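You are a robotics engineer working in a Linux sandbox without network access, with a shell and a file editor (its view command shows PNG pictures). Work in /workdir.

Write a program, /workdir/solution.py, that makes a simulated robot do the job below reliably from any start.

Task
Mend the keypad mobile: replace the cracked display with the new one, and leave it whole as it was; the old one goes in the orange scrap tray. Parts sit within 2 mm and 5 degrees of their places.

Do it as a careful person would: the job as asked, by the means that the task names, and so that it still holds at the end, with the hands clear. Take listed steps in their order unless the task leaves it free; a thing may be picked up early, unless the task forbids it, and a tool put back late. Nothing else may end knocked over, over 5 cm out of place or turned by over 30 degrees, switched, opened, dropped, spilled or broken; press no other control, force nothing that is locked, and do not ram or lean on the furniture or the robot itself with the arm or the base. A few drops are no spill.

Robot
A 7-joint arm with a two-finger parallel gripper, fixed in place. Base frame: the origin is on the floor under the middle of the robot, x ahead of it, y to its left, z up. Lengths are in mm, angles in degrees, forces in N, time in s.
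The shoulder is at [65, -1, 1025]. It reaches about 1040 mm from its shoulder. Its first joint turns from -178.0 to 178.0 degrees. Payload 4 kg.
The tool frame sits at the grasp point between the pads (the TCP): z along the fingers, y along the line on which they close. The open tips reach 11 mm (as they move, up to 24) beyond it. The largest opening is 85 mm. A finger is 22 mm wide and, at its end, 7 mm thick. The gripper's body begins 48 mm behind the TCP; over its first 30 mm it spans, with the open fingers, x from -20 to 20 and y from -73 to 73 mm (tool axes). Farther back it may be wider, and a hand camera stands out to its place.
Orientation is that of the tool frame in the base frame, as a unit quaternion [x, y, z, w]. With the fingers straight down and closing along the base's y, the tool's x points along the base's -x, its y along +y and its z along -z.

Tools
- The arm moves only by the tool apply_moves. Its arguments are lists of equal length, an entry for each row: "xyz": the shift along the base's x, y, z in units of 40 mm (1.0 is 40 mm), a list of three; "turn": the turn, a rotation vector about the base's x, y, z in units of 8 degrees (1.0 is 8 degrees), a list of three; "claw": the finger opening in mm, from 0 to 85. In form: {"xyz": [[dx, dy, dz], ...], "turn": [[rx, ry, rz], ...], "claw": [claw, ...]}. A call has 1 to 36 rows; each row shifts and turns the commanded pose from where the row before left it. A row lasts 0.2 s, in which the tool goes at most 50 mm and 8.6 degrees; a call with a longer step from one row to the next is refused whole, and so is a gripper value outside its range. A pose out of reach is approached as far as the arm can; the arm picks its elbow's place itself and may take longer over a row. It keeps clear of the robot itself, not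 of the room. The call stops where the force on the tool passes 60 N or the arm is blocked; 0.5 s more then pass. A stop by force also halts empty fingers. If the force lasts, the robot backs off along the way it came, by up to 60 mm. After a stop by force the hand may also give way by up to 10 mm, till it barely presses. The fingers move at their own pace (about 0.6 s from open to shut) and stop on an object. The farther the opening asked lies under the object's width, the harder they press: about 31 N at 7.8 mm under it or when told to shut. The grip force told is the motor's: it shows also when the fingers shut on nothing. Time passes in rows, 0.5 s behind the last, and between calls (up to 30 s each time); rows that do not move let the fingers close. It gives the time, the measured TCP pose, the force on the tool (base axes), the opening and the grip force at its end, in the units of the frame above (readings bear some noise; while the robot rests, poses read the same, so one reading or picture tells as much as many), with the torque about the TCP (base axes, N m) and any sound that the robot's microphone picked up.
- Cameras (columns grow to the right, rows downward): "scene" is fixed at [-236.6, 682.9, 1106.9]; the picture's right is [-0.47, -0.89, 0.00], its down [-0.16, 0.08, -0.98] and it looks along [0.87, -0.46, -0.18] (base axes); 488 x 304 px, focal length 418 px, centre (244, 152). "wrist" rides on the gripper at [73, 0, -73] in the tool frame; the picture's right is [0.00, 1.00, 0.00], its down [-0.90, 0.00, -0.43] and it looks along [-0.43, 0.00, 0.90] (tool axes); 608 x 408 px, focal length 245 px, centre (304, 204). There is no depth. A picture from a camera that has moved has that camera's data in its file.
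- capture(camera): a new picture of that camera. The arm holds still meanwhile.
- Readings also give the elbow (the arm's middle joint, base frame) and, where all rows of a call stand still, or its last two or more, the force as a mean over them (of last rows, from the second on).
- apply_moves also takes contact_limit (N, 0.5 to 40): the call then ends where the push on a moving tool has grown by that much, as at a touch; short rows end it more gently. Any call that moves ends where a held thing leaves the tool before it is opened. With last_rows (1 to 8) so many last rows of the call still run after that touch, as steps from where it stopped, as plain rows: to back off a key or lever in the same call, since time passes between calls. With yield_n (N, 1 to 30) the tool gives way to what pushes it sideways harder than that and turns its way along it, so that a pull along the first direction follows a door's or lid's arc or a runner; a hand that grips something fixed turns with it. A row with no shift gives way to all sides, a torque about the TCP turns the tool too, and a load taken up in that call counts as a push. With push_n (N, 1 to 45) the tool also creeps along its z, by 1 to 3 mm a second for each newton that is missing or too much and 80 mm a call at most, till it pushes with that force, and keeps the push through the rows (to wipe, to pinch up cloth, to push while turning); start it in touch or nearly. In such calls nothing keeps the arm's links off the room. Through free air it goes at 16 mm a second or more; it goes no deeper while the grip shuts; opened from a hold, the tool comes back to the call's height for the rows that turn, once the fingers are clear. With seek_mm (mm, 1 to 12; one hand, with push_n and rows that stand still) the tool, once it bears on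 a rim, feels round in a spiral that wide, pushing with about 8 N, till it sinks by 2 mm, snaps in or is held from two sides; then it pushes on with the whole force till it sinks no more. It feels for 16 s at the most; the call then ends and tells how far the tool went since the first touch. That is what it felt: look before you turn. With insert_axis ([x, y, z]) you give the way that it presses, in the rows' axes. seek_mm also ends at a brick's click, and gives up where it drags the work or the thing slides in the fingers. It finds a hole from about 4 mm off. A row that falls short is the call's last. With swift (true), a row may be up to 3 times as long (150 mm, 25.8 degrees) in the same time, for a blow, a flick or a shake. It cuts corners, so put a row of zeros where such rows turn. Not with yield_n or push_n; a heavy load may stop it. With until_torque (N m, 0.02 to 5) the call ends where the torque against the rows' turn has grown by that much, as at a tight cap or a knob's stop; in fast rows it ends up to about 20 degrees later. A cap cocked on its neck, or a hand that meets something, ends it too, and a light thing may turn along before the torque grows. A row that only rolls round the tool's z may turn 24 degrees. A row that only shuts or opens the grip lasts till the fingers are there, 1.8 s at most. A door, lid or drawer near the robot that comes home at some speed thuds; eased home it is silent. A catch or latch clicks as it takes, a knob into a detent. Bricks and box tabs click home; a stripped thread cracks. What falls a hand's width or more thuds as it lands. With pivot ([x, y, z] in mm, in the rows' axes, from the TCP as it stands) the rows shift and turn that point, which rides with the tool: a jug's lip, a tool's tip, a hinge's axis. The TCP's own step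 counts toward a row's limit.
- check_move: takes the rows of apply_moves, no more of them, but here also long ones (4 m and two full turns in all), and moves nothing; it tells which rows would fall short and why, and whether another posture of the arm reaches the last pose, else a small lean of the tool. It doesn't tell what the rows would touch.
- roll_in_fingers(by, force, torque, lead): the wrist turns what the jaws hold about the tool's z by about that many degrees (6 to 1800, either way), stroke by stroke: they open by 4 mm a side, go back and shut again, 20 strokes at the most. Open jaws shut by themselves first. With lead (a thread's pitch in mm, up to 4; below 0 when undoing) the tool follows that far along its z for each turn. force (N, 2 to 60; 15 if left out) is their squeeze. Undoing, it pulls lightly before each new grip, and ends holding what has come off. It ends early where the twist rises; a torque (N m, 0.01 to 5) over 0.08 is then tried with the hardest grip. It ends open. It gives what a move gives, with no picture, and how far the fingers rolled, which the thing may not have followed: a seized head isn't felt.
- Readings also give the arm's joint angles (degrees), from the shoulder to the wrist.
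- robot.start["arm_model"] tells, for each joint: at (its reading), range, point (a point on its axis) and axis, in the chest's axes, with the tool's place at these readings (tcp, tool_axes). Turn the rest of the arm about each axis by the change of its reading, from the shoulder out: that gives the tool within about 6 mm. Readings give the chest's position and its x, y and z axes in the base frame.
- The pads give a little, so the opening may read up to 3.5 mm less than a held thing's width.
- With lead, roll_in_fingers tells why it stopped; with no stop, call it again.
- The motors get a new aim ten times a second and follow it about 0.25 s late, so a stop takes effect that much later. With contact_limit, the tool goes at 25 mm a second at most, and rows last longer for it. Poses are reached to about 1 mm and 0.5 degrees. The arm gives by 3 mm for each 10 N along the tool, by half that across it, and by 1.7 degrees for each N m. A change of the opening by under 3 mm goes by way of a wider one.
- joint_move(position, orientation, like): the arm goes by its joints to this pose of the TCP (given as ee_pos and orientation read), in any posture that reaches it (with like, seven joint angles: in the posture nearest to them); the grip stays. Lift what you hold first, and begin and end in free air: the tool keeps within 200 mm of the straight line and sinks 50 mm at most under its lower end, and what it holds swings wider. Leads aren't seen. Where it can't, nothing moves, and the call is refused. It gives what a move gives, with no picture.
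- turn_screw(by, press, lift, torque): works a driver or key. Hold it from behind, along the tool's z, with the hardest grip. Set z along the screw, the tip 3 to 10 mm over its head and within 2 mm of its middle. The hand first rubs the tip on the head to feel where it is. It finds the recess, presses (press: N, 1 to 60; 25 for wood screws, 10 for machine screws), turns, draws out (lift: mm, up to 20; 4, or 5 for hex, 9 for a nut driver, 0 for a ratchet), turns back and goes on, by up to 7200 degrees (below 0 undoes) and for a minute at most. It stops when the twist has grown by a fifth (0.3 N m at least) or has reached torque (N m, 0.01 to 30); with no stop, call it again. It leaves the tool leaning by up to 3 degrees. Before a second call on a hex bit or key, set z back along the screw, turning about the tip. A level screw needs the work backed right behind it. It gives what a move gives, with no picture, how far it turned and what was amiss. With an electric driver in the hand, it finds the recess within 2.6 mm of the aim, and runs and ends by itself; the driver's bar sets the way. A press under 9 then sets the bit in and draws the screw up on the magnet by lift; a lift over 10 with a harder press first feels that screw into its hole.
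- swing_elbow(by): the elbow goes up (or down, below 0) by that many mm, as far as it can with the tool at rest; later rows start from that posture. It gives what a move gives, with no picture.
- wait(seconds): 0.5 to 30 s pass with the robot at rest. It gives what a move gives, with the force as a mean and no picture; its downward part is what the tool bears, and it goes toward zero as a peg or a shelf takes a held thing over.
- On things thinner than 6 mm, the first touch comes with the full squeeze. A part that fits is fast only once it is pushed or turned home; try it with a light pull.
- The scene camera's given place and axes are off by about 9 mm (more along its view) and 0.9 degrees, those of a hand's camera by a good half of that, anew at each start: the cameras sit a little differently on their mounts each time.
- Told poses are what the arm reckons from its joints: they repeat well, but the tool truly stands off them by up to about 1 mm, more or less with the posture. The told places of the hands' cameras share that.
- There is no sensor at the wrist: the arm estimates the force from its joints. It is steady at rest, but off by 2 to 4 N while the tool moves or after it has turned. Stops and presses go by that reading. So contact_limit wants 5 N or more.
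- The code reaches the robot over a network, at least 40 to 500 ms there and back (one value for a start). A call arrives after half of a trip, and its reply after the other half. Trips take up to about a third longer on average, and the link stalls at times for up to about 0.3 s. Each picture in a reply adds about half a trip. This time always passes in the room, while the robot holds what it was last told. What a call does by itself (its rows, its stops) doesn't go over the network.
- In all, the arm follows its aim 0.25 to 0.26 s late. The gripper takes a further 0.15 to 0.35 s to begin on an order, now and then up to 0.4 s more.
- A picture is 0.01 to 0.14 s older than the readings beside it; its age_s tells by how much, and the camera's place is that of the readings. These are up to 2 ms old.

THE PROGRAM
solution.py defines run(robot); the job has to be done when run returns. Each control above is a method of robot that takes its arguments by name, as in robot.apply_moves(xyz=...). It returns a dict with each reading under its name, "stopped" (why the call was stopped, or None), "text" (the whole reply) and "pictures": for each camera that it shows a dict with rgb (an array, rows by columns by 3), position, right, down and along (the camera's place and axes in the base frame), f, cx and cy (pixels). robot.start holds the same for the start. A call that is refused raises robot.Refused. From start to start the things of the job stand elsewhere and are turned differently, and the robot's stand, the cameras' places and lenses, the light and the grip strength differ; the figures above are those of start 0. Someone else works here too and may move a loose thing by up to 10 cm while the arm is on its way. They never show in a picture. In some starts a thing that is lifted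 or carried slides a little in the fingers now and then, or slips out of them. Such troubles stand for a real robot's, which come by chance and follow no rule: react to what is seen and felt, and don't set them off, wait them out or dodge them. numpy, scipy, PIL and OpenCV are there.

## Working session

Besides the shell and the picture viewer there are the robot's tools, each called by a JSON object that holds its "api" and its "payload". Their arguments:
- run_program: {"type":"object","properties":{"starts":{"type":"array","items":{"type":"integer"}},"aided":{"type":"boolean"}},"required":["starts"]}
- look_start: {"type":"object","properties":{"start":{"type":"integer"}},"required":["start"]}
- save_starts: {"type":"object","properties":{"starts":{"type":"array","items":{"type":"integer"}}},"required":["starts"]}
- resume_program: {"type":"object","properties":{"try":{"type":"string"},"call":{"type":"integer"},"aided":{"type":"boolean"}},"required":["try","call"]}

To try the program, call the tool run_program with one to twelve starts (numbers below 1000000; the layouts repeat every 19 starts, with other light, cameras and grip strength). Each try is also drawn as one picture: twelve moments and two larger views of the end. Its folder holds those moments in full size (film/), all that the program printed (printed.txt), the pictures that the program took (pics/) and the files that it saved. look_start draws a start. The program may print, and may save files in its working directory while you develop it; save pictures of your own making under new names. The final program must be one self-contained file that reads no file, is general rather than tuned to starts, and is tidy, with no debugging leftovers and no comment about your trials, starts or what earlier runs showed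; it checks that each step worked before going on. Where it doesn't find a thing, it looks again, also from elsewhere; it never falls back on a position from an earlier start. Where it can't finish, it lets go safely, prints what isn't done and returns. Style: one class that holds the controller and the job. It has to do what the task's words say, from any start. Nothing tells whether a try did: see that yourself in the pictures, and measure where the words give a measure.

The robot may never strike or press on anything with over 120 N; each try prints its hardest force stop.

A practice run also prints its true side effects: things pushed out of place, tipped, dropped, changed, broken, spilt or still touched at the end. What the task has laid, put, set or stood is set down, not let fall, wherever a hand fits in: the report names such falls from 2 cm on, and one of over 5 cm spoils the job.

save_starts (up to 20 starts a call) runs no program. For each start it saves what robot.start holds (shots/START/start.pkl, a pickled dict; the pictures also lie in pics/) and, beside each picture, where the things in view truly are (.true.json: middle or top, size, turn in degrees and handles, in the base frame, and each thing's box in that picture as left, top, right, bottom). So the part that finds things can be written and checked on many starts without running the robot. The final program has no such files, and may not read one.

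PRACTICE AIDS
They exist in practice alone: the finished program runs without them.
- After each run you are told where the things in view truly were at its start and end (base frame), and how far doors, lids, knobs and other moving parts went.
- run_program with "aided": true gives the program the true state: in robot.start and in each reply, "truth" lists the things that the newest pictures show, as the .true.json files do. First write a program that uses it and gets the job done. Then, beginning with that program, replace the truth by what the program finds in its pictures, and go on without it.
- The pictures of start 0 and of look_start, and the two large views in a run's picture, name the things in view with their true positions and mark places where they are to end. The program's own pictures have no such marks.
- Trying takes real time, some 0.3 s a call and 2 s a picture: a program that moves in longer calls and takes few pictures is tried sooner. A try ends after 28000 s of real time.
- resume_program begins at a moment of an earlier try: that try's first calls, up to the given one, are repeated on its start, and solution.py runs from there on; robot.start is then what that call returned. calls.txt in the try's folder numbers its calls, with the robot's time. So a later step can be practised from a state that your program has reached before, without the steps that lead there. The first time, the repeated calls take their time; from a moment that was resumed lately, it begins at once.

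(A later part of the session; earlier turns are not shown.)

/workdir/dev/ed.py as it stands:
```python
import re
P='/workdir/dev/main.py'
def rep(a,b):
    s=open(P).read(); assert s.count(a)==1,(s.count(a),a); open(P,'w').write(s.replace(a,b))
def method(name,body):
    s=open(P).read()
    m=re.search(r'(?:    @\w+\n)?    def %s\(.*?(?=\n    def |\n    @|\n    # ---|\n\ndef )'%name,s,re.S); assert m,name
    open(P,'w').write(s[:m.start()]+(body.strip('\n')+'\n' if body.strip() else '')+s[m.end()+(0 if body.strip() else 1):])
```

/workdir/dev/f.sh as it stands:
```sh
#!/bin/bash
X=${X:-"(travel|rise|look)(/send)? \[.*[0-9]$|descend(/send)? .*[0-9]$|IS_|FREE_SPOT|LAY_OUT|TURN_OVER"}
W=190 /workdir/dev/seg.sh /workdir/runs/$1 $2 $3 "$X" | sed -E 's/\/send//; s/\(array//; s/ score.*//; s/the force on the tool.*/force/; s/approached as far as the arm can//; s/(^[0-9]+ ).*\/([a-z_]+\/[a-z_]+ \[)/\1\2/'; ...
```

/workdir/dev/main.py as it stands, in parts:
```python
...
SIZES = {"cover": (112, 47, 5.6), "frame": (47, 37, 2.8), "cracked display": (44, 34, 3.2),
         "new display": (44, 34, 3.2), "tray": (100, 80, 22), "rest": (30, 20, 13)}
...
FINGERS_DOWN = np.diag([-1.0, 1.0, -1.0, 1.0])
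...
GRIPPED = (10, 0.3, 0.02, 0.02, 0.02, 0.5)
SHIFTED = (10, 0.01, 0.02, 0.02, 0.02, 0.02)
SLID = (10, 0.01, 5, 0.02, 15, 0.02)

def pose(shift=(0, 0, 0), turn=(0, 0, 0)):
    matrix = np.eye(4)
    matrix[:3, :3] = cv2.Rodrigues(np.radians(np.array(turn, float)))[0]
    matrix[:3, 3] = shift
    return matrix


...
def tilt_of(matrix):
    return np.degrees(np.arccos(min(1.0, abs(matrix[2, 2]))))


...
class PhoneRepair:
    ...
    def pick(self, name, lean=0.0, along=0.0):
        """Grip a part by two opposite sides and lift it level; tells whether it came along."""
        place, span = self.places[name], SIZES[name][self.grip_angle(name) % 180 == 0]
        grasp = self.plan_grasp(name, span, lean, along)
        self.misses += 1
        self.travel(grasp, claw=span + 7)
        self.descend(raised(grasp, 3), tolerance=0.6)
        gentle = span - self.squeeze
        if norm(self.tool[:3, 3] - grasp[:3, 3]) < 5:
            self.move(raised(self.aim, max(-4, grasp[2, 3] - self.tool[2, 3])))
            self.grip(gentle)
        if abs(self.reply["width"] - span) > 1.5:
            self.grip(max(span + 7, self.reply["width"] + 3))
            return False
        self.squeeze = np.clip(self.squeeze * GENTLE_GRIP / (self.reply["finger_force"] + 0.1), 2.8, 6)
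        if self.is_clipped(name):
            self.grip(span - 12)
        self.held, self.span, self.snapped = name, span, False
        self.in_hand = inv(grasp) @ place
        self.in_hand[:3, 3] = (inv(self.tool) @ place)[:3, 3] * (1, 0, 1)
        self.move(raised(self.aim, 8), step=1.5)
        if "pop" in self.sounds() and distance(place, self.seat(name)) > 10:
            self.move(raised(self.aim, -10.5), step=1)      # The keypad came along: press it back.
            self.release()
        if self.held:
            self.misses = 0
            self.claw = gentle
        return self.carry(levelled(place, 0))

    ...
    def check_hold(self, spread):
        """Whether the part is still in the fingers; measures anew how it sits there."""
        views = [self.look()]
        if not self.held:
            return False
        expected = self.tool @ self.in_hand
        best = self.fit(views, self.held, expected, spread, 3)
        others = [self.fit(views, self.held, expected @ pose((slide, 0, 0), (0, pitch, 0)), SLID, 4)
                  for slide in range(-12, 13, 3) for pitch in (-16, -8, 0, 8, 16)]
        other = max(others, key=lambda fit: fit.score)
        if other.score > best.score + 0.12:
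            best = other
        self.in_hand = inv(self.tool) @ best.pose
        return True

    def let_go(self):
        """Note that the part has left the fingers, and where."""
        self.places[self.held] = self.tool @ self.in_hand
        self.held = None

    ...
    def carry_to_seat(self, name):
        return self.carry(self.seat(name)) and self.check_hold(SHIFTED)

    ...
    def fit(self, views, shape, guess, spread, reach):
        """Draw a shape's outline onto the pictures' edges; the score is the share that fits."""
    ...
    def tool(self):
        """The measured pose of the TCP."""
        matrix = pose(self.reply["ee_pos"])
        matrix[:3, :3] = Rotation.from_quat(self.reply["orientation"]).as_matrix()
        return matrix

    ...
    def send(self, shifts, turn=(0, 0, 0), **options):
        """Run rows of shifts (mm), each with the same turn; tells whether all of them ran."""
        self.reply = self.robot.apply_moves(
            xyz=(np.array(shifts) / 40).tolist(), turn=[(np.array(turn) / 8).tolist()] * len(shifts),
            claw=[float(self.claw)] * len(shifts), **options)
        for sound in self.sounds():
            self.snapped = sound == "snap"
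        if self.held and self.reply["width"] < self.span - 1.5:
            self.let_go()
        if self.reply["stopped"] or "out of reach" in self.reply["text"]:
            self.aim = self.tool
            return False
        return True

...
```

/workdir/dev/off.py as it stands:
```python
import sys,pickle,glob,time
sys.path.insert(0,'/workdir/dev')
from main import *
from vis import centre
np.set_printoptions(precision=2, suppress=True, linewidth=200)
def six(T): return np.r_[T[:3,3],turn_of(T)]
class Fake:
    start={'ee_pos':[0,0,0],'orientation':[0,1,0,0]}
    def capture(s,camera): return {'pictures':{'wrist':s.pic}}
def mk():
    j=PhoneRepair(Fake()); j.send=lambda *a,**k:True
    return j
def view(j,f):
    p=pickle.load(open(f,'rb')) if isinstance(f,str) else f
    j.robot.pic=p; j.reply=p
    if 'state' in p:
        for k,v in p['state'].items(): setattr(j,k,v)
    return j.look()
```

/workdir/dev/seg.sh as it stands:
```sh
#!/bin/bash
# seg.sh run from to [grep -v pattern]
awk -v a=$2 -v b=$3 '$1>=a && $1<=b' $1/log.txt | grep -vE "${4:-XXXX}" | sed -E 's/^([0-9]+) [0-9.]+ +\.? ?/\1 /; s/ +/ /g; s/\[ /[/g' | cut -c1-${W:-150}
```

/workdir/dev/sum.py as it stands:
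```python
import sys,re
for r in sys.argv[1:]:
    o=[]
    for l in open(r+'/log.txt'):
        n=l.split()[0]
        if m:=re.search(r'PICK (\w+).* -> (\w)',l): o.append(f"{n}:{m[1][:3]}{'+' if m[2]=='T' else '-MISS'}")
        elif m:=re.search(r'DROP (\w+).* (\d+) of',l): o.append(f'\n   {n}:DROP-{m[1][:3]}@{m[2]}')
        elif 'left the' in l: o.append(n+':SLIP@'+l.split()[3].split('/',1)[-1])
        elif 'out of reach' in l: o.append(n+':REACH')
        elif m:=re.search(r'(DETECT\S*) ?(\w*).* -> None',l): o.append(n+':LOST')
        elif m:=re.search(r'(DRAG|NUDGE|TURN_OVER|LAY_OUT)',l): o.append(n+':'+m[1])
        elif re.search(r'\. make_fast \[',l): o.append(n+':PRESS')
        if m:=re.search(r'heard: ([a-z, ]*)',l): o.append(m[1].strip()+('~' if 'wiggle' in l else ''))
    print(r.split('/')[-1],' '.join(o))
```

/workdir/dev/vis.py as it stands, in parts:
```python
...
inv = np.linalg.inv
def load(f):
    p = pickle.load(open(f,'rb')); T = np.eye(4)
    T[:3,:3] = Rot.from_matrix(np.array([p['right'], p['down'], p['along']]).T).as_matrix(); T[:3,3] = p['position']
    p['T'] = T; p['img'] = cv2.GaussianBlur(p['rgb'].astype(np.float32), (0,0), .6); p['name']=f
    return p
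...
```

```bash
cd /workdir/dev && cat > e.py <<'EOF'
from ed import *
rep('''        if self.held and self.reply["width"] < self.span - 1.5:
            self.let_go()
''','''        if self.held and self.reply["width"] < self.span - 1.5:
            print(f"The {self.held} slipped out of the fingers.")
            self.let_go()
''')
rep('''        if abs(self.reply["width"] - span) > 1.5:
''','''        if abs(self.reply["width"] - span) > 1.5:
            print(f"The fingers missed the {name}.")
''')
EOF
python e.py; cd ..; cat dev/main.py dev/log.py > solution.py; python -m pyflakes dev/main.py 2>&1 | head; python - <<'EOF'
import re
s=open('/workdir/dev/main.py').read()
for n in set(re.findall(r'\b[A-Z][A-Z_]{2,}\b',s))|set(re.findall(r'def (\w+)',s)):
    if len(re.findall(r'\b%s\b'%n,s))<2: print('unused',n)
print(max(len(l) for l in s.split('\n')), sum(len(l)>110 for l in s.split('\n')))
EOF
```

```text
python3.13: No module named pyflakes
unused INTER_CUBIC
unused __init__
unused SOLVEPNP_IPPE
unused CHAIN_APPROX_SIMPLE
unused MORPH_TOPHAT
unused RETR_LIST
unused RETR_EXTERNAL
unused MORPH_CLOSE
unused CHAIN_APPROX_NONE
118 9
```

{"api": "run_program", "payload": {"starts": [152,153,154,155,156,157,158,159,160,161,162,163], "aided": true}}

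```text
start 152: the program ran to its end; ended at 479 s after 394 calls; force stops 0; side effects: none; picture: runs/034_start152/film.png
truly, at the start (base frame, mm): new display middle [605.0, 236.0, 815.0], turned -57.0 degrees; keypad phone middle [506.0, 392.0, 821.0], turned -45.0 degrees; black keypad middle [486.0, 412.0, 827.0], turned -45.0 degrees; red front cover middle [506.0, 392.0, 827.0], turned -45.0 degrees; cracked display middle [524.0, 374.0, 826.0], turned -45.0 degrees; scrap top [714.0, 177.0, 804.0], turned -45.0 degrees; display rest middle [605.0, 236.0, 806.0], turned -57.0 degrees; orange scrap tray middle [714.0, 177.0, 811.0], turned -45.0 degrees
truly, at the end (base frame, mm): new display middle [524.0, 374.0, 826.0], turned -45.0 degrees; keypad phone middle [506.0, 392.0, 821.0], turned -45.0 degrees; black keypad middle [486.0, 412.0, 827.0], turned -45.0 degrees; red front cover middle [506.0, 392.0, 827.0], turned -45.0 degrees; cracked display middle [715.0, 178.0, 806.0], turned -45.0 degrees; scrap top [717.0, 179.0, 804.0], turned -45.0 degrees; keypad phone leaflet middle [618.0, 505.0, 933.0], turned -45.0 degrees; display rest middle [605.0, 236.0, 806.0], turned -57.0 degrees; orange scrap tray middle [717.0, 179.0, 811.0], turned -45.0 degrees; screen warmer middle [785.0, 629.0, 839.0], turned 135.0 degrees; warmer plug middle [863.0, 339.0, 844.0], turned 135.0 degrees; warmer cord middle [895.0, 441.0, 817.0]
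The cover slipped out of the fingers.
The frame slipped out of the fingers.
The display is replaced and the phone is closed.

start 153: the program ran to its end; ended at 402 s after 327 calls; force stops 0; side effects: none; picture: runs/034_start153/film.png
truly, at the start (base frame, mm): new display middle [539.0, 265.0, 815.0], turned -62.0 degrees; keypad phone middle [435.0, 392.0, 821.0], turned -45.0 degrees; black keypad middle [416.0, 412.0, 827.0], turned -45.0 degrees; red front cover middle [435.0, 392.0, 827.0], turned -45.0 degrees; cracked display middle [453.0, 374.0, 826.0], turned -45.0 degrees; scrap top [643.0, 177.0, 804.0], turned -45.0 degrees; display rest middle [539.0, 265.0, 806.0], turned -62.0 degrees; keypad phone leaflet middle [547.0, 505.0, 933.0], turned -45.0 degrees
truly, at the end (base frame, mm): new display middle [453.0, 374.0, 826.0], turned -45.0 degrees; keypad phone middle [435.0, 392.0, 821.0], turned -45.0 degrees; black keypad middle [416.0, 412.0, 827.0], turned -45.0 degrees; red front cover middle [435.0, 392.0, 827.0], turned -45.0 degrees; cracked display middle [643.0, 179.0, 806.0], turned -45.0 degrees; scrap top [644.0, 177.0, 804.0], turned -45.0 degrees; keypad phone leaflet middle [547.0, 505.0, 933.0], turned -45.0 degrees; display rest middle [539.0, 265.0, 806.0], turned -62.0 degrees; orange scrap tray middle [644.0, 177.0, 811.0], turned -45.0 degrees
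truly, parts that move: glass cleaner trigger turns from 0 (shut) to 20 (open) degrees: -0 at the start, -0 to -0 on the way, -0 at the end
The fingers missed the frame.
The display is replaced and the phone is closed.

start 154: the program ran to its end; ended at 324 s after 316 calls; force stops 0; side effects: none; picture: runs/034_start154/film.png
truly, at the start (base frame, mm): new display middle [663.0, 361.0, 815.0], turned -40.0 degrees; keypad phone middle [541.0, 499.0, 821.0], turned -45.0 degrees; black keypad middle [522.0, 518.0, 827.0], turned -45.0 degrees; red front cover middle [541.0, 499.0, 827.0], turned -45.0 degrees; cracked display middle [559.0, 480.0, 826.0], turned -45.0 degrees; scrap top [750.0, 283.0, 804.0], turned -45.0 degrees
truly, at the end (base frame, mm): new display middle [559.0, 480.0, 826.0], turned -45.0 degrees; keypad phone middle [541.0, 499.0, 821.0], turned -45.0 degrees; black keypad middle [522.0, 518.0, 827.0], turned -45.0 degrees; red front cover middle [541.0, 499.0, 827.0], turned -45.0 degrees; cracked display middle [756.0, 289.0, 806.0], turned -44.0 degrees; scrap top [754.0, 286.0, 804.0], turned -44.0 degrees; keypad phone leaflet middle [626.0, 631.0, 933.0], turned -45.0 degrees; display rest middle [663.0, 361.0, 806.0], turned -40.0 degrees; orange scrap tray middle [754.0, 286.0, 811.0], turned -44.0 degrees; screen warmer middle [820.0, 735.0, 839.0], turned 135.0 degrees; warmer plug middle [898.0, 445.0, 844.0], turned 135.0 degrees; warmer cord middle [930.0, 547.0, 817.0]
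The display is replaced and the phone is closed.

start 155: the program ran to its end; ended at 398 s after 306 calls; force stops 0; side effects: none; picture: runs/034_start155/film.png
truly, at the start (base frame, mm): new display middle [511.0, 380.0, 815.0], turned -21.0 degrees; keypad phone middle [400.0, 499.0, 821.0], turned -45.0 degrees; black keypad middle [380.0, 518.0, 827.0], turned -45.0 degrees; red front cover middle [400.0, 499.0, 827.0], turned -45.0 degrees; cracked display middle [418.0, 480.0, 826.0], turned -45.0 degrees; scrap top [608.0, 283.0, 804.0], turned -45.0 degrees
truly, at the end (base frame, mm): new display middle [418.0, 480.0, 826.0], turned -46.0 degrees; keypad phone middle [400.0, 499.0, 821.0], turned -45.0 degrees; black keypad middle [380.0, 518.0, 827.0], turned -45.0 degrees; red front cover middle [400.0, 499.0, 827.0], turned -45.0 degrees; cracked display middle [607.0, 285.0, 806.0], turned -45.0 degrees; scrap top [608.0, 283.0, 804.0], turned -45.0 degrees; keypad phone leaflet middle [512.0, 611.0, 933.0], turned -45.0 degrees; display rest middle [511.0, 380.0, 806.0], turned -21.0 degrees; orange scrap tray middle [608.0, 283.0, 811.0], turned -45.0 degrees; screen warmer middle [679.0, 735.0, 839.0], turned 135.0 degrees
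truly, parts that move: glass cleaner trigger turns from 0 (shut) to 20 (open) degrees: -0 at the start, -0 to -0 on the way, -0 at the end
The display is replaced and the phone is closed.

start 156: the program ran to its end; ended at 363 s after 304 calls; force stops 0; side effects: none; picture: runs/034_start156/film.png
truly, at the start (base frame, mm): new display middle [466.0, 271.0, 815.0], turned -51.0 degrees; keypad phone middle [364.0, 392.0, 821.0], turned -45.0 degrees; black keypad middle [345.0, 412.0, 827.0], turned -45.0 degrees; red front cover middle [364.0, 392.0, 827.0], turned -45.0 degrees; cracked display middle [383.0, 374.0, 826.0], turned -45.0 degrees; scrap top [573.0, 177.0, 804.0], turned -45.0 degrees; orange scrap tray middle [573.0, 177.0, 811.0], turned -45.0 degrees; display rest middle [466.0, 271.0, 806.0], turned -51.0 degrees
truly, at the end (base frame, mm): new display middle [383.0, 374.0, 826.0], turned -45.0 degrees; keypad phone middle [364.0, 392.0, 821.0], turned -45.0 degrees; black keypad middle [345.0, 412.0, 827.0], turned -45.0 degrees; steel screen frame middle [383.0, 374.0, 827.0], turned -45.0 degrees; red front cover middle [364.0, 392.0, 827.0], turned -45.0 degrees; cracked display middle [572.0, 179.0, 806.0], turned -41.0 degrees; scrap top [572.0, 176.0, 804.0], turned -45.0 degrees; keypad phone leaflet middle [476.0, 505.0, 933.0], turned -45.0 degrees; display rest middle [466.0, 271.0, 806.0], turned -51.0 degrees; orange scrap tray middle [572.0, 176.0, 811.0], turned -45.0 degrees; screen warmer middle [643.0, 629.0, 839.0], turned 135.0 degrees
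truly, parts that move: glass cleaner trigger turns from 0 (shut) to 20 (open) degrees: -0 at the start, -0 to -0 on the way, -0 at the end
The display is replaced and the phone is closed.

start 157: the program ran to its end; ended at 341 s after 309 calls; force stops 0; side effects: none; picture: runs/034_start157/film.png
truly, at the start (base frame, mm): new display middle [571.0, 270.0, 815.0], turned -48.0 degrees; keypad phone middle [435.0, 392.0, 821.0], turned -45.0 degrees; black keypad middle [416.0, 412.0, 827.0], turned -45.0 degrees; red front cover middle [435.0, 392.0, 827.0], turned -45.0 degrees; cracked display middle [453.0, 374.0, 826.0], turned -45.0 degrees; scrap top [643.0, 177.0, 804.0], turned -45.0 degrees; orange scrap tray middle [643.0, 177.0, 811.0], turned -45.0 degrees; display rest middle [571.0, 270.0, 806.0], turned -48.0 degrees
truly, at the end (base frame, mm): new display middle [453.0, 374.0, 826.0], turned -45.0 degrees; keypad phone middle [435.0, 392.0, 821.0], turned -45.0 degrees; black keypad middle [416.0, 412.0, 827.0], turned -45.0 degrees; red front cover middle [435.0, 392.0, 827.0], turned -45.0 degrees; cracked display middle [643.0, 179.0, 806.0], turned -45.0 degrees; scrap top [644.0, 177.0, 804.0], turned -45.0 degrees; keypad phone leaflet middle [547.0, 505.0, 933.0], turned -45.0 degrees; display rest middle [571.0, 270.0, 806.0], turned -48.0 degrees; orange scrap tray middle [644.0, 177.0, 811.0], turned -45.0 degrees; screen warmer middle [714.0, 629.0, 839.0], turned 135.0 degrees
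truly, parts that move: glass cleaner trigger turns from 0 (shut) to 20 (open) degrees: -0 at the start, -0 to -0 on the way, -0 at the end
The display is replaced and the phone is closed.

start 158: the program ran to its end; ended at 421 s after 422 calls; force stops 0; side effects: none; picture: runs/034_start158/film.png
truly, at the start (base frame, mm): new display middle [510.0, 180.0, 815.0], turned -41.0 degrees; keypad phone middle [435.0, 322.0, 821.0], turned -45.0 degrees; black keypad middle [416.0, 341.0, 827.0], turned -45.0 degrees; red front cover middle [435.0, 322.0, 827.0], turned -45.0 degrees; cracked display middle [453.0, 303.0, 826.0], turned -45.0 degrees; scrap top [643.0, 106.0, 804.0], turned -45.0 degrees; keypad phone leaflet middle [555.0, 417.0, 933.0], turned -45.0 degrees
truly, at the end (base frame, mm): new display middle [453.0, 304.0, 826.0], turned -45.0 degrees; keypad phone middle [435.0, 322.0, 821.0], turned -45.0 degrees; black keypad middle [416.0, 341.0, 827.0], turned -45.0 degrees; red front cover middle [435.0, 322.0, 827.0], turned -45.0 degrees; cracked display middle [641.0, 106.0, 806.0], turned -46.0 degrees; scrap top [641.0, 104.0, 804.0], turned -45.0 degrees; keypad phone leaflet middle [555.0, 417.0, 933.0], turned -45.0 degrees; display rest middle [510.0, 180.0, 806.0], turned -41.0 degrees; orange scrap tray middle [641.0, 104.0, 811.0], turned -45.0 degrees; screen warmer middle [714.0, 559.0, 839.0], turned 135.0 degrees; warmer plug middle [792.0, 269.0, 844.0], turned 135.0 degrees; warmer cord middle [824.0, 370.0, 817.0]
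The display is replaced and the phone is closed.

start 159: the program ran to its end; ended at 330 s after 296 calls; force stops 0; side effects: none; picture: runs/034_start159/film.png
truly, at the start (base frame, mm): new display middle [557.0, 363.0, 815.0], turned -38.0 degrees; keypad phone middle [470.0, 499.0, 821.0], turned -45.0 degrees; black keypad middle [451.0, 518.0, 827.0], turned -45.0 degrees; red front cover middle [470.0, 499.0, 827.0], turned -45.0 degrees; cracked display middle [489.0, 480.0, 826.0], turned -45.0 degrees; scrap top [679.0, 283.0, 804.0], turned -45.0 degrees; display rest middle [557.0, 363.0, 806.0], turned -38.0 degrees; keypad phone leaflet middle [582.0, 611.0, 933.0], turned -45.0 degrees
truly, at the end (base frame, mm): new display middle [489.0, 480.0, 826.0], turned -45.0 degrees; keypad phone middle [470.0, 499.0, 821.0], turned -45.0 degrees; black keypad middle [451.0, 518.0, 827.0], turned -45.0 degrees; red front cover middle [470.0, 499.0, 827.0], turned -45.0 degrees; cracked display middle [680.0, 286.0, 806.0], turned -45.0 degrees; scrap top [681.0, 285.0, 804.0], turned -45.0 degrees; keypad phone leaflet middle [582.0, 611.0, 933.0], turned -45.0 degrees; display rest middle [557.0, 363.0, 806.0], turned -38.0 degrees; orange scrap tray middle [681.0, 285.0, 811.0], turned -45.0 degrees; screen warmer middle [750.0, 735.0, 839.0], turned 135.0 degrees; warmer plug middle [827.0, 445.0, 844.0], turned 135.0 degrees; warmer cord middle [860.0, 547.0, 817.0]
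The display is replaced and the phone is closed.

start 160: the program ran to its end; ended at 351 s after 306 calls; force stops 0; side effects: none; picture: runs/034_start160/film.png
truly, at the start (base frame, mm): new display middle [485.0, 356.0, 815.0], turned -57.0 degrees; keypad phone middle [400.0, 499.0, 821.0], turned -45.0 degrees; black keypad middle [380.0, 518.0, 827.0], turned -45.0 degrees; red front cover middle [400.0, 499.0, 827.0], turned -45.0 degrees; cracked display middle [418.0, 480.0, 826.0], turned -45.0 degrees; scrap top [608.0, 283.0, 804.0], turned -45.0 degrees; orange scrap tray middle [608.0, 283.0, 811.0], turned -45.0 degrees; display rest middle [485.0, 356.0, 806.0], turned -57.0 degrees
truly, at the end (base frame, mm): new display middle [418.0, 480.0, 826.0], turned -45.0 degrees; keypad phone middle [400.0, 499.0, 821.0], turned -45.0 degrees; black keypad middle [380.0, 518.0, 827.0], turned -45.0 degrees; red front cover middle [400.0, 499.0, 827.0], turned -45.0 degrees; cracked display middle [605.0, 283.0, 806.0], turned -45.0 degrees; scrap top [606.0, 281.0, 804.0], turned -45.0 degrees; keypad phone leaflet middle [507.0, 604.0, 933.0], turned -47.0 degrees; display rest middle [485.0, 356.0, 806.0], turned -57.0 degrees; orange scrap tray middle [606.0, 281.0, 811.0], turned -45.0 degrees; screen warmer middle [679.0, 735.0, 839.0], turned 135.0 degrees
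truly, parts that move: glass cleaner trigger turns from 0 (shut) to 20 (open) degrees: -0 at the start, -0 to -0 on the way, -0 at the end
The display is replaced and the phone is closed.

start 161: the program ran to its end; ended at 360 s after 308 calls; force stops 0; side effects: none; picture: runs/034_start161/film.png
truly, at the start (base frame, mm): new display middle [449.0, 253.0, 815.0], turned -34.0 degrees; keypad phone middle [364.0, 392.0, 821.0], turned -45.0 degrees; black keypad middle [345.0, 412.0, 827.0], turned -45.0 degrees; red front cover middle [364.0, 392.0, 827.0], turned -45.0 degrees; cracked display middle [383.0, 374.0, 826.0], turned -45.0 degrees; scrap top [573.0, 177.0, 804.0], turned -45.0 degrees; orange scrap tray middle [573.0, 177.0, 811.0], turned -45.0 degrees; display rest middle [449.0, 253.0, 806.0], turned -34.0 degrees
truly, at the end (base frame, mm): new display middle [382.0, 374.0, 826.0], turned -45.0 degrees; keypad phone middle [364.0, 392.0, 821.0], turned -45.0 degrees; black keypad middle [345.0, 412.0, 827.0], turned -45.0 degrees; red front cover middle [364.0, 392.0, 827.0], turned -45.0 degrees; cracked display middle [572.0, 178.0, 806.0], turned -45.0 degrees; scrap top [572.0, 176.0, 804.0], turned -45.0 degrees; keypad phone leaflet middle [476.0, 505.0, 933.0], turned -45.0 degrees; display rest middle [449.0, 253.0, 806.0], turned -34.0 degrees; orange scrap tray middle [572.0, 176.0, 811.0], turned -45.0 degrees; screen warmer middle [643.0, 629.0, 839.0], turned 135.0 degrees
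truly, parts that move: glass cleaner trigger turns from 0 (shut) to 20 (open) degrees: -0 at the start, -0 to -0 on the way, -0 at the end
The display is replaced and the phone is closed.

start 162: the program ran to its end; ended at 353 s after 305 calls; force stops 0; side effects: none; picture: runs/034_start162/film.png
truly, at the start (base frame, mm): new display middle [533.0, 409.0, 815.0], turned -24.0 degrees; keypad phone middle [435.0, 534.0, 821.0], turned -45.0 degrees; black keypad middle [416.0, 553.0, 827.0], turned -45.0 degrees; red front cover middle [435.0, 534.0, 827.0], turned -45.0 degrees; cracked display middle [453.0, 515.0, 826.0], turned -45.0 degrees; scrap top [643.0, 318.0, 804.0], turned -45.0 degrees; display rest middle [533.0, 409.0, 806.0], turned -24.0 degrees; orange scrap tray middle [643.0, 318.0, 811.0], turned -45.0 degrees
truly, at the end (base frame, mm): new display middle [453.0, 515.0, 826.0], turned -45.0 degrees; keypad phone middle [435.0, 534.0, 821.0], turned -45.0 degrees; black keypad middle [416.0, 553.0, 827.0], turned -45.0 degrees; red front cover middle [435.0, 534.0, 827.0], turned -45.0 degrees; cracked display middle [642.0, 319.0, 806.0], turned -45.0 degrees; scrap top [642.0, 317.0, 804.0], turned -45.0 degrees; keypad phone leaflet middle [547.0, 646.0, 933.0], turned -45.0 degrees; display rest middle [533.0, 409.0, 806.0], turned -24.0 degrees; orange scrap tray middle [642.0, 317.0, 811.0], turned -45.0 degrees; warmer plug middle [792.0, 481.0, 844.0], turned 135.0 degrees
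truly, parts that move: glass cleaner trigger turns from 0 (shut) to 20 (open) degrees: -0 at the start, -0 to -0 on the way, -0 at the end
The display is replaced and the phone is closed.

start 163: the program ran to its end; ended at 350 s after 305 calls; force stops 0; side effects: none; picture: runs/034_start163/film.png
truly, at the start (base frame, mm): new display middle [493.0, 364.0, 815.0], turned -57.0 degrees; keypad phone middle [400.0, 499.0, 821.0], turned -45.0 degrees; black keypad middle [380.0, 518.0, 827.0], turned -45.0 degrees; red front cover middle [400.0, 499.0, 827.0], turned -45.0 degrees; cracked display middle [418.0, 480.0, 826.0], turned -45.0 degrees; scrap top [608.0, 283.0, 804.0], turned -45.0 degrees
truly, at the end (base frame, mm): new display middle [418.0, 480.0, 826.0], turned -45.0 degrees; keypad phone middle [400.0, 499.0, 821.0], turned -45.0 degrees; black keypad middle [380.0, 518.0, 827.0], turned -45.0 degrees; steel screen frame middle [418.0, 480.0, 827.0], turned -45.0 degrees; red front cover middle [400.0, 499.0, 827.0], turned -45.0 degrees; cracked display middle [604.0, 284.0, 806.0], turned -45.0 degrees; scrap top [606.0, 281.0, 804.0], turned -45.0 degrees; keypad phone leaflet middle [517.0, 598.0, 933.0], turned -44.0 degrees; display rest middle [493.0, 364.0, 806.0], turned -57.0 degrees; orange scrap tray middle [606.0, 281.0, 811.0], turned -45.0 degrees; screen warmer middle [679.0, 735.0, 839.0], turned 135.0 degrees
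truly, parts that move: glass cleaner trigger turns from 0 (shut) to 20 (open) degrees: -0 at the start, -0 to -0 on the way, -0 at the end
The frame slipped out of the fingers.
The fingers missed the frame.
The display is replaced and the phone is closed.
```

```bash
cd /workdir && python dev/sum.py runs/034* | cut -c1-330
```

```text
034_start152 pop 86:cov+ 87:SLIP@set_down/carry/travel 108:cov+ pop 142:fra+ 172:cra+ 207:new+ 240:new+ 275:fra+ 278:SLIP@carry_to_seat/carry/travel 301:fra+ snap pop snap 358:cov+ snap
034_start153 pop 76:cov+ pop 109:fra+ 140:cra+ 177:new+ 208:fra-MISS 231:fra+ snap 291:cov+ snap
034_start154 pop 77:cov+ pop 110:fra+ 140:cra+ 175:new+ 218:fra+ snap 281:cov+ snap
034_start155 pop 79:cov+ pop 112:fra+ 141:cra+ 177:new+ 214:fra+ snap 266:cov+ snap
034_start156 pop 80:cov+ pop 113:fra+ 142:cra+ 177:new+ 221:fra+ snap 267:cov+ snap
034_start157 pop 80:cov+ pop 114:fra+ 143:cra+ 178:new+ 219:fra+ snap 271:cov+ snap
034_start158 pop 77:cov+ pop 110:fra+ 139:cra+ 179:new+ 218:new+ 246:new+ 279:fra+ snap 380:cov+ snap
034_start159 pop 76:cov+ pop 109:fra+ 138:cra+ 174:new+ 206:fra+ snap 262:cov+ snap
034_start160 pop 80:cov+ pop 113:fra+ 143:cra+ 181:new+ 218:fra+ snap 264:cov+ snap
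034_start161 pop 81:cov+ pop 114:fra+ 144:cra+ 179:new+ 218:fra+ snap 271:cov+ snap
034_start162 pop 79:cov+ pop 112:fra+ 141:cra+ 176:new+ 208:fra+ snap 271:cov+ snap
034_start163 pop 82:cov+ pop 115:fra+ 117:SLIP@set_down/descend 140:cra+ 175:new+ 208:fra-MISS 224:fra+ snap 269:cov+ snap
```

```bash
cd /workdir && g(){ grep -E "$4" runs/$1/log.txt | awk -v a=$2 -v b=$3 '$1>=a&&$1<=b' | sed -E 's/\(array//; s/ score.*//; s/ +/ /g; s/^([0-9]+) [0-9.]+/\1/; s/the force on the tool.*/force/' | cut -c1-125; echo; }; g 034_start158 172 280 "TRUE new|DETECT new|CHECK_HOLD|release/grip"; g 034_start152 200 262 "TRUE new|DETECT new|CHECK_HOLD|release/grip"; g 034_start158 279 360 "TRUE frame|CHECK_HOLD|heard|snap_on \["
```

```text
181 TRUE new [152.5 -46.9 39.8] yaw 4.0 tilt 1 [837.0, 841.0]
181 CHECK_HOLD -> True in hand [ -0.4 -0.4 -18.6 -0.0 -0.0 -0.0]
184 TRUE new [25.1 0.7 36.8] yaw 0.0 tilt 0 [834.0, 838.0]
184 CHECK_HOLD -> True in hand [ -2.0 -0.4 -18.6 -0.0 -0.0 -0.0]
201 . mount_display/lay_in_seat/release/grip [28.1 0.4 49.0 0.1 -0.3 -0.1] F [-0.3 -0.4 -1.0] w 39.1 0.0
206 TRUE new [27.9 0.7 26.8] yaw 0.0 tilt 1 [824.0, 829.0]
209 DETECT new display -> ([27.8, 0.1, 27.9, 0.5, -2.1, -0.2]), 'new display', 0.85)
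220 TRUE new [27.9 0.7 37.8] yaw 0.0 tilt 2 [834.0, 839.0]
220 CHECK_HOLD -> True in hand [ 0.4 -0.1 -21.8 0.0 -0.0 -0.1]
223 TRUE new [25.1 0.7 36.8] yaw 0.0 tilt 2 [834.0, 839.0]
223 CHECK_HOLD -> True in hand [ 2.8 -0.1 -24.0 -0.0 -5.1 -0.1]
230 . mount_display/lay_in_seat/release/grip [25.3 0.1 54.2 0.2 5.3 -0.3] F [-0.2 1.2 -0.4] w 38.4 0.0
234 TRUE new [23.7 0.7 26.8] yaw 0.0 tilt 1 [824.0, 829.0]
237 DETECT new display -> ([23.8, -0.2, 28.0, 0.4, 0.6, -0.3]), 'new display', 0.81)
248 TRUE new [23.7 0.7 36.8] yaw -1.0 tilt 2 [834.0, 839.0]
248 CHECK_HOLD -> True in hand [ 0.2 -0.3 -21.4 0.0 -0.0 -0.2]
251 TRUE new [25.1 0.7 36.8] yaw 0.0 tilt 2 [834.0, 839.0]
251 CHECK_HOLD -> True in hand [ -0.1 -0.3 -21.4 -0.0 0.0 -0.2]
257 . mount_display/lay_in_seat/release/grip [26.1 0.4 50.6 0.1 0.0 0.5] F [0.7 0.1 0.2] w 39.1 0.0
261 TRUE new [25.8 0.0 26.8] yaw 0.0 tilt 0 [824.0, 827.0]
264 DETECT new display -> ([25.8, -0.3, 27.8, 0.6, -0.6, 0.2]), 'new display', 0.89)

209 TRUE new [180.0 -39.9 39.0] yaw -12.0 tilt 1 [836.0, 840.0]
209 CHECK_HOLD -> True in hand [ -0.4 -0.4 -20.0 0.0 -0.0 -0.0]
212 TRUE new [24.5 -0.1 39.0] yaw 0.0 tilt 1 [836.0, 840.0]
212 CHECK_HOLD -> True in hand [ 3.0 -0.4 -25.3 0.0 -5.1 -0.0]
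224 . mount_display/lay_in_seat/release/grip [25.2 0.3 55.6 0.1 4.8 -0.0] F [ 0.4 1.5 -1.0] w 39.2 0.0
228 TRUE new [23.1 -0.1 27.0] yaw 0.0 tilt 2 [824.0, 829.0]
231 DETECT new display -> ([23.1, 0.2, 28.1, -0.2, 0.2, -0.0]), 'new display', 0.89)
242 TRUE new [21.7 -0.1 39.0] yaw 0.0 tilt 2 [835.0, 840.0]
242 CHECK_HOLD -> True in hand [ 0.3 0.7 -21.3 0.0 0.0 0.1]
245 TRUE new [24.5 -0.1 38.0] yaw 0.0 tilt 2 [835.0, 840.0]
245 CHECK_HOLD -> True in hand [ 0.6 0.7 -21.3 0.0 -0.0 0.1]
252 . mount_display/lay_in_seat/release/grip [25.4 -0.8 50.8 -0.1 -0.0 0.0] F [-1.4 -1.0 0.4] w 39.2 0.1
256 TRUE new [25.9 -0.1 27.0] yaw 0.0 tilt 0 [824.0, 827.0]
259 DETECT new display -> ([25.9, -0.0, 27.9, 0.0, -1.0, 0.0]), 'new display', 0.89)

281 TRUE frame [-125.5 -14.7 37.8] yaw 0.0 tilt 0 [835.0, 838.0]
281 CHECK_HOLD -> True in hand [ 0.2 -0.6 -20.9 0.0 -0.0 -0.0]
284 TRUE frame [25.1 0.7 37.8] yaw 0.0 tilt 0 [835.0, 838.0]
284 CHECK_HOLD -> True in hand [ 0.3 -0.6 -20.9 -0.0 -0.0 -0.0]
291 . mount_frame/snap_on [25.8 1.0 50.5 0.1 0.1 0.2] F [ 0.4 -1.8 7.8] w 37.2 10.8
296 TRUE frame [25.8 1.4 37.8] yaw 0.0 tilt 0 [835.0, 838.0]
296 CHECK_HOLD -> True in hand [ -4.0 -0.6 -21.4 -0.0 -12.2 -0.0]
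303 . mount_frame/snap_on [34.3 0.7 49.2 -0.0 12.1 0.1] F [ 0.2 -3.4 12.3] w 36.9 14.0
308 TRUE frame [30.0 1.4 38.8] yaw 0.0 tilt 3 [835.0, 841.0]
308 CHECK_HOLD -> True in hand [ 1.2 -0.6 -21.8 -0.0 -18.1 -0.0]
316 . mount_frame/snap_on [32.3 0.6 49.6 0.0 18.2 0.1] F [-0.1 -3.7 12.4] w 36.9 14.4
321 TRUE frame [25.1 0.7 38.8] yaw 0.0 tilt 1 [836.0, 840.0]
321 CHECK_HOLD -> True in hand [ 0.6 -0.6 -22.0 -0.0 -18.1 -0.0]
326 . mount_frame/snap_on [31.9 0.2 49.9 0.0 18.2 0.1] F [ 1.3 -1.1 10.0] w 36.9 14.2
331 CHECK_HOLD -> True in hand [ 0.3 -0.6 -22.1 -0.0 -18.1 -0.0]
341 . mount_frame/snap_on [32.4 0.7 49.5 0.0 18.2 0.1] F [-0.5 -4.5 7.6] w 36.9 13.9
348 TRUE frame [25.8 0.0 28.8] yaw 0.0 tilt 0 [827.0, 830.0]
356 . mount_frame/make_fast [26.1 0.2 52.0 0.2 0.2 0.0] F [-0.8 -3.2 10.9] w 30.0 2.1 heard: snap
360 TRUE frame [25.8 0.0 27.8] yaw 0.0 tilt 0 [825.0, 828.0]
```

```bash
cd /workdir/dev && cat > t32.py <<'EOF'
from off import *
TN={'cover':'red front cover','frame':'steel screen frame','new display':'new display'}
rows=[]
for d in sorted(glob.glob('/workdir/runs/0[23]*')):
    fs=sorted(glob.glob(d+'/p_*_check_hold.pkl'),key=lambda f:int(f.split('/p_')[1].split('_')[0]))
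    prev=None
    for f in fs:
        p=pickle.load(open(f,'rb')); s=p['state']; n=int(f.split('/p_')[1].split('_')[0])
        if not s['held'] or not p.get('truth'): prev=None; continue
        t=[t for t in p['truth'] if t['name']==TN[s['held']]]
        if not t: prev=None; continue
        t=t[0]; j=mk(); view(j,p)
        top=np.array(t['centre'])+(0,0,SIZES[s['held']][2]/2)
        rel=(inv(j.tool@FINGERS_DOWN)@np.r_[top,1])[:3]
        second=prev is not None and n-prev['n']<=4
        r=dict(f=f,n=n,name=s['held'],rel=rel,tilt=t['tilt'],top=top,prev=prev['f'] if second else None,d=rel-prev['rel'] if second else None,dt=t['tilt']-prev['tilt'] if second else None,plan=(inv(FINGERS_DOWN)@s['in_hand'])[:3,3])
        rows.append(r); prev=r
pickle.dump(rows,open('holds.pkl','wb'))
print(len(rows),sum(r['prev'] is not None for r in rows))
for r in rows:
    if r['prev'] and (abs(r['d']).max()>1.7 or abs(r['dt'])>3): print('2',r['f'][14:-15],r['name'],r['d'].round(1),r['tilt'],r['dt'])
    if not r['prev'] and (abs(r['rel']-r['plan']).max()>2.5 or r['tilt']>4): print('1',r['f'][14:-15],r['name'],(r['rel']-r['plan']).round(1),r['tilt'])
for n in TN:
    A=np.array([r['rel']-r['plan'] for r in rows if not r['prev'] and r['name']==n]); print(n,len(A),np.percentile(A[:,2],[5,25,50,75,95]))
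EOF
python t32.py
```

```text
474 204
1 020_start5/p_275 new display [-0.7 -0.2 -3.4] 2
1 020_start5/p_293 new display [-0.9  0.4  0.5] 6
1 025_start104/p_316 new display [ 0.8 -0.2 -0.9] 12
2 025_start104/p_319 new display [-0.3  0.3 -0.8] 2 -10
1 027_start120/p_252 new display [0.4 0.  1. ] 5
1 030_start132/p_709 frame [-0.9  0.7  0.1] 176
1 030_start132/p_821 frame [-0.2  0.2  0.6] 175
1 030_start132/p_922 frame [-0.5  0.5  2.6] 179
2 034_start152/p_363 cover [ 0.5  0.6 -1.8] 4 4
2 034_start158/p_184 new display [ 0.4  0.4 -3. ] 0 -1
1 034_start158/p_220 new display [0.2 0.1 2.6] 2
1 034_start158/p_308 frame [3.3 1.5 1.9] 3
cover 70 [-0.57 -0.11  0.28  0.69  1.03]
frame 115 [-0.68 -0.16  0.25  0.66  1.32]
new display 85 [-0.87 -0.18  0.43  0.8   1.47]
```

```bash
cd /workdir/dev && cat > t33.py <<'EOF'
from off import *
import multiprocessing as mp
cv2.setNumThreads(1)
R=[r for r in pickle.load(open('holds.pkl','rb')) if r['tilt']<90]
SUNK=(0.02,0.01,5,0.02,0.02,0.02); TIP=(0.05,0.01,5,0.02,15,0.02)
def one(r):
    j=mk(); v=view(j,r['f']); e=j.tool@j.in_hand; out=[]
    old=j.fit([v],j.held,e,SHIFTED if r['prev'] else GRIPPED,3)
    oo=max([j.fit([v],j.held,e@pose((s,0,0),(0,p,0)),SLID,4) for s in range(-12,13,3) for p in (-16,-8,0,8,16)],key=lambda f:f.score)
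    new=j.fit([v],j.held,e,SUNK if r['prev'] else GRIPPED,3)
    no=max([j.fit([v],j.held,e@pose((0,0,s),(0,p,0)),TIP,4) for s in (2,0,-2,-4) for p in (-12,-6,0,6,12)],key=lambda f:f.score)
    return [(f.score,*(inv(j.bench)[:3,:3]@(f.pose[:3,3]-r['top']))[[0,2]],tilt_of(f.pose)-r['tilt']) for f in (old,oo,new,no)]
if __name__=='__main__':
    with mp.Pool(2) as p: A=np.array(p.map(one,R))
    pickle.dump(A,open('holdres.pkl','wb'))
    for k in (0,2):
        for m in (0.08,0.12,0.16,0.2,0.3,1):
            B=np.where((A[:,k+1,0]>A[:,k,0]+m)[:,None],A[:,k+1],A[:,k]); bad=(abs(B[:,1])>1.5)|(abs(B[:,2])>2.3)|(abs(B[:,3])>4)
            print(k,m,bad.sum(),(A[:,k+1,0]>A[:,k,0]+m).sum())
    for r,a in zip(R,A):
        if a[3,0]>a[2,0]+0.16 or abs(a[2,1])>1.5 or abs(a[2,2])>2.3 or abs(a[2,3])>4: print(r['f'][14:-15],r['name'][:3],2 if r['prev'] else 1,r['tilt'],a[2].round(2),a[3].round(2))
EOF
time python t33.py
```

```text
0 0.08 30 36
0 0.12 27 18
0 0.16 26 9
0 0.2 23 4
0 0.3 23 4
0 1 24 0
2 0.08 20 30
2 0.12 20 10
2 0.16 19 4
2 0.2 19 3
2 0.3 19 3
2 1 21 0
020_start10/p_234 new 2 1 [ 0.8  -1.54  1.25 -0.74] [ 0.8  -1.53  1.29 -0.23]
020_start5/p_248 new 1 0 [0.86 2.12 0.49 0.11] [0.9  2.07 0.57 0.7 ]
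020_start5/p_275 new 1 2 [ 0.47 -0.44  3.35 -1.66] [ 0.88  1.4   0.22 -0.96]
020_start5/p_293 new 1 6 [ 0.67  1.72 -0.52 -5.66] [ 0.45  0.8   0.64 -4.93]
020_start5/p_296 new 2 6 [ 0.68  2.33 -1.37 -6.  ] [ 0.68  2.1  -1.16 -5.67]
023_start5/p_356 fra 2 3 [ 0.59  2.03 -0.6  -2.74] [ 0.62  1.12  0.05 -2.04]
025_start104/p_316 new 1 12 [  0.38  -2.38   0.9  -11.59] [ 0.73 -0.35 -0.83  0.28]
027_start120/p_252 new 1 5 [ 0.65  0.59 -1.01 -4.84] [ 0.49 -0.34  0.53 -4.89]
027_start120/p_255 new 2 5 [ 0.59  0.97 -0.89 -4.84] [ 0.63  0.63 -0.8  -3.26]
027_start121/p_279 new 2 1 [ 0.61 -1.54  0.39 -0.89] [ 0.64 -0.9  -0.37 -0.72]
027_start121/p_408 fra 1 2 [ 0.83 -1.93 -0.13 -1.62] [ 0.85 -1.75  0.2  -0.69]
027_start121/p_504 fra 1 3 [ 0.66 -1.89 -1.04 -2.59] [ 0.81 -0.89 -0.73  1.5 ]
027_start121/p_763 fra 1 0 [ 0.85 -1.59 -0.27  0.11] [ 0.89 -1.29 -0.82  1.19]
027_start121/p_1332 cov 2 2 [ 0.69 -0.49 -0.82 -1.89] [ 0.87 -0.49 -0.78 -0.66]
027_start122/p_449 fra 2 4 [ 0.59  1.95 -1.54 -3.74] [ 0.65  1.85 -0.56 -1.59]
027_start122/p_693 fra 2 0 [ 0.68  1.8  -0.47  0.11] [0.74 0.83 0.29 0.6 ]
027_start122/p_846 fra 2 0 [0.73 1.61 0.1  0.23] [ 0.82  1.28 -0.03  1.3 ]
027_start122/p_1042 cov 1 2 [ 0.81  1.56 -0.28 -1.74] [ 0.61  2.22 -1.57 -0.61]
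034_start152/p_242 new 1 2 [ 0.9   1.26 -2.37 -1.89] [ 0.57  1.11 -3.13  0.84]
034_start152/p_306 fra 2 5 [ 0.66 -0.16 -1.74 -4.88] [ 0.67 -0.36 -1.33 -4.15]
034_start152/p_363 cov 2 4 [ 0.57  0.24 -2.04 -3.74] [ 0.89  0.53 -2.09 -0.33]
034_start158/p_220 new 1 2 [ 0.8   0.3  -2.6  -1.77] [ 0.82 -0.   -1.36  0.43]
034_start158/p_308 fra 1 3 [ 0.6  -4.49 -1.21 -2.88] [ 0.64 -3.71 -1.42 10.03]
real	1m10.918s
user	2m19.014s
sys	0m0.750s
```

```bash
cd /workdir/dev && cat > e.py <<'EOF'
from ed import *
rep('''SHIFTED = (10, 0.01, 0.02, 0.02, 0.02, 0.02)
SLID = (10, 0.01, 5, 0.02, 15, 0.02)''','''SAGGED = (0.02, 0.01, 5, 0.02, 0.02, 0.02)
SLID = (0.05, 0.01, 5, 0.02, 15, 0.02)''')
rep('check_hold(SHIFTED)','check_hold(SAGGED)')
rep('''expected @ pose((slide, 0, 0), (0, pitch, 0)), SLID, 4)
                  for slide in range(-12, 13, 3) for pitch in (-16, -8, 0, 8, 16)]''','''expected @ pose((0, 0, slide), (0, pitch, 0)), SLID, 4)
                  for slide in (2, 0, -2, -4) for pitch in range(-18, 19, 6)]''')
rep('best.score + 0.12','best.score + 0.2')
EOF
python e.py; cd ..; dev/f.sh 034_start152 272 330 | cut -c1-125; dev/f.sh 034_start153 196 213 | cut -c1-125; dev/f.sh 034_start163 115 124 | cut -c1-125;  dev/f.sh 034_start163 196 213 | cut -c1-125
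```

```text
272 pick/grip [-126.0 -14.0 23.0 -0.1 -0.0 0.0] F [-1.3 -2.4 5.0] w 36.7 13.6
273 mount_frame/pick [-125.1 -14.2 28.9 0.0 0.0 0.0] F [-2.6 -0.1 0.2] w 36.7 13.3
275 PICK frame -> True
277 TRUE frame [-126.8 -14.0 38.0] yaw 1.0 tilt 0 [836.0, 839.0]
277 CHECK_HOLD -> True in hand [-0.1 0.5 -20.2 0.0 -0.0 0.1]
278 carry/travel [-77.2 -10.0 58.9 0.0 -0.1 0.5] F [1.2 -1.1 -0.5] w 32.5 0.1 stopped in row 4: the held thing left the tool;
279 snap_on/release [-79.1 -9.5 71.7 -0.0 0.1 0.5] F [-0.7 -0.8 0.7] w 32.5 0.1
282 TRUE frame [-95.0 -7.7 7.0] yaw 11.0 tilt 11 [800.0, 813.0]
285 DETECT frame -> ([-95.0, -7.8, 8.5, -1.0, -10.4, 10.8]), 'frame', 0.91)
291 DETECT frame -> ([-95.2, -7.7, 8.4, -0.8, -10.7, 10.8]), 'frame', 0.93)
291 MAKE_FAST frame -> False
291 PLAN_GRASP frame -> [-98.5 -7.8 26.0 -16.0 168.6 -1.2]
297 mount_frame/pick [-98.8 -8.2 25.9 -0.8 -10.5 11.2] F [-0.8 2.7 0.0] w 44.5 0.1
298 pick/grip [-99.0 -7.8 26.3 -0.8 -10.5 11.2] F [-1.1 0.0 0.1] w 37.2 13.9
299 mount_frame/pick [-98.7 -8.7 34.0 -0.8 -10.5 11.2] F [-1.6 1.1 -1.8] w 37.2 13.7
301 PICK frame -> True
303 TRUE frame [-96.4 -6.3 42.0] yaw 11.0 tilt 4 [837.0, 845.0]
303 CHECK_HOLD -> True in hand [-0.0 0.8 -18.3 0.0 0.0 -0.2]
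306 TRUE frame [24.5 -0.1 42.0] yaw 0.0 tilt 5 [837.0, 845.0]
306 CHECK_HOLD -> True in hand [-0.1 0.8 -18.3 0.0 0.0 -0.2]
311 mount_frame/snap_on [25.9 -0.5 47.2 0.1 0.1 -0.1] F [1.9 0.4 7.0] w 36.7 13.8
312 snap_on/wiggle [25.9 -0.4 47.1 0.1 0.0 -0.1] F [0.8 -1.2 6.9] w 36.7 14.0
316 TRUE frame [25.9 -0.1 40.0] yaw 1.0 tilt 1 [838.0, 841.0]
316 CHECK_HOLD -> True in hand [0.1 0.8 -18.3 0.0 0.0 -0.2]
321 mount_frame/snap_on [26.1 -0.9 48.1 0.2 0.2 0.4] F [-1.8 -2.5 9.2] w 36.7 14.0 heard: snap
322 release/grip [26.1 -1.1 48.2 0.0 0.3 0.4] F [-1.2 -1.3 1.0] w 41.7 0.0 heard: pop
323 snap_on/release [26.1 -2.0 55.5 0.0 0.3 0.4] F [-1.5 -0.1 -0.6] w 41.7 0.0
327 TRUE new [25.9 -0.1 27.0] yaw 1.0 tilt 0 [824.0, 827.0]
327 TRUE frame [25.9 -0.1 29.0] yaw 0.0 tilt 0 [827.0, 830.0]
330 DETECT frame -> ([25.6, 0.1, 30.0, -0.5, -0.8, 0.2]), 'frame', 0.74)

200 DETECT frame -> ([-124.4, -15.2, 3.3, -0.3, -0.7, 0.2]), 'frame', 0.92)
200 MAKE_FAST frame -> False
200 PLAN_GRASP frame -> [-124.3 -15.2 21.2 -0.3 180.0 -0.0]
206 mount_frame/pick [-123.9 -15.1 22.3 0.1 0.0 0.2] F [-0.1 0.8 -0.5] w 44.5 0.6
207 pick/grip [-124.0 -15.9 23.5 0.0 0.0 0.2] F [1.0 -2.4 4.0] w 33.6 1.2
208 pick/grip [-123.9 -15.9 23.5 0.0 0.0 0.2] F [0.8 -0.4 -1.7] w 44.5 0.1
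208 PICK frame -> False
212 TRUE frame [-141.4 -72.4 1.2] yaw -2.0 tilt 0 [800.0, 803.0]

115 PICK frame -> True
117 set_down/descend [-124.2 -15.4 45.3 -0.1 -0.0 -0.0] F [1.5 -0.8 -0.4] w 31.2 0.1 stopped in row 5: the held thing left th
118 set_down/release [-124.2 -15.5 56.6 -0.1 -0.0 -0.0] F [0.5 -0.4 -0.2] w 31.2 0.1
122 TRUE frame [-121.9 -12.3 0.4] yaw -3.0 tilt 0 [800.0, 803.0]

201 DETECT frame -> ([-122.9, -12.8, 3.1, 0.4, -0.3, -3.0]), 'frame', 0.9)
201 MAKE_FAST frame -> False
201 PLAN_GRASP frame -> [-122.8 -12.7 21.2 4.8 179.9 0.0]
206 mount_frame/pick [-123.2 -12.5 21.9 -0.0 0.1 -3.0] F [-0.7 -0.7 1.8] w 44.4 0.1
207 pick/grip [-123.4 -12.7 25.5 0.4 0.2 -3.0] F [-0.0 -2.5 6.1] w 33.6 5.9
208 pick/grip [-123.4 -13.0 25.0 0.4 0.2 -3.1] F [-0.8 -0.8 -0.6] w 44.4 0.1
208 PICK frame -> False
212 TRUE frame [-121.9 -9.5 0.4] yaw -3.0 tilt 0 [800.0, 803.0]
```

```bash
cd /workdir && cp dev/main.py dev/main_v10.py && cp dev/main.py solution.py && python -c "import solution" && grep -nE "open\(|pickle|truth|start [0-9]|trial" solution.py; awk 'length>110{print FNR": "$0}' solution.py
```

```text
577:             if lift < 0.8 + tilt_of(place) / 10 and min(LANE[0], place[1, 3] - 5) < y < max(LANE[1], place[1, 3] + 5):
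578:                 plans.append((np.hypot(x / 2, y) - 40 * abs(share) - lift, self.bench @ raised(start, lift), stroke))
658:             found = self.ranked(name, [fit for shape in shapes for guess in guesses(views, shape, near, radius)
686:         corners = np.array([(x, y, top) for *ends, half, top in BLOCKS[1:] for x in ends for y in (-half, half)])
727:             for contour in cv2.findContours(np.uint8(slope < limit), cv2.RETR_LIST, cv2.CHAIN_APPROX_SIMPLE)[0]:
737:                                 for turn, shift, error in zip(turns, shifts, errors) if error * shift[2] < 1.5]
810:                 + [(-x, 17.15, 0) for x in along] + [(x, -y, 0) for y in across for x in (-22.2, -20.5, -18.8)])
910:         return SimpleNamespace(view=view, sought=plain.sum(), points=points[found], rings=outline.rings[found],
935:         return SimpleNamespace(shape=shape, views=views, pose=guess @ pose(values[:3], values[3:]), score=score)
```

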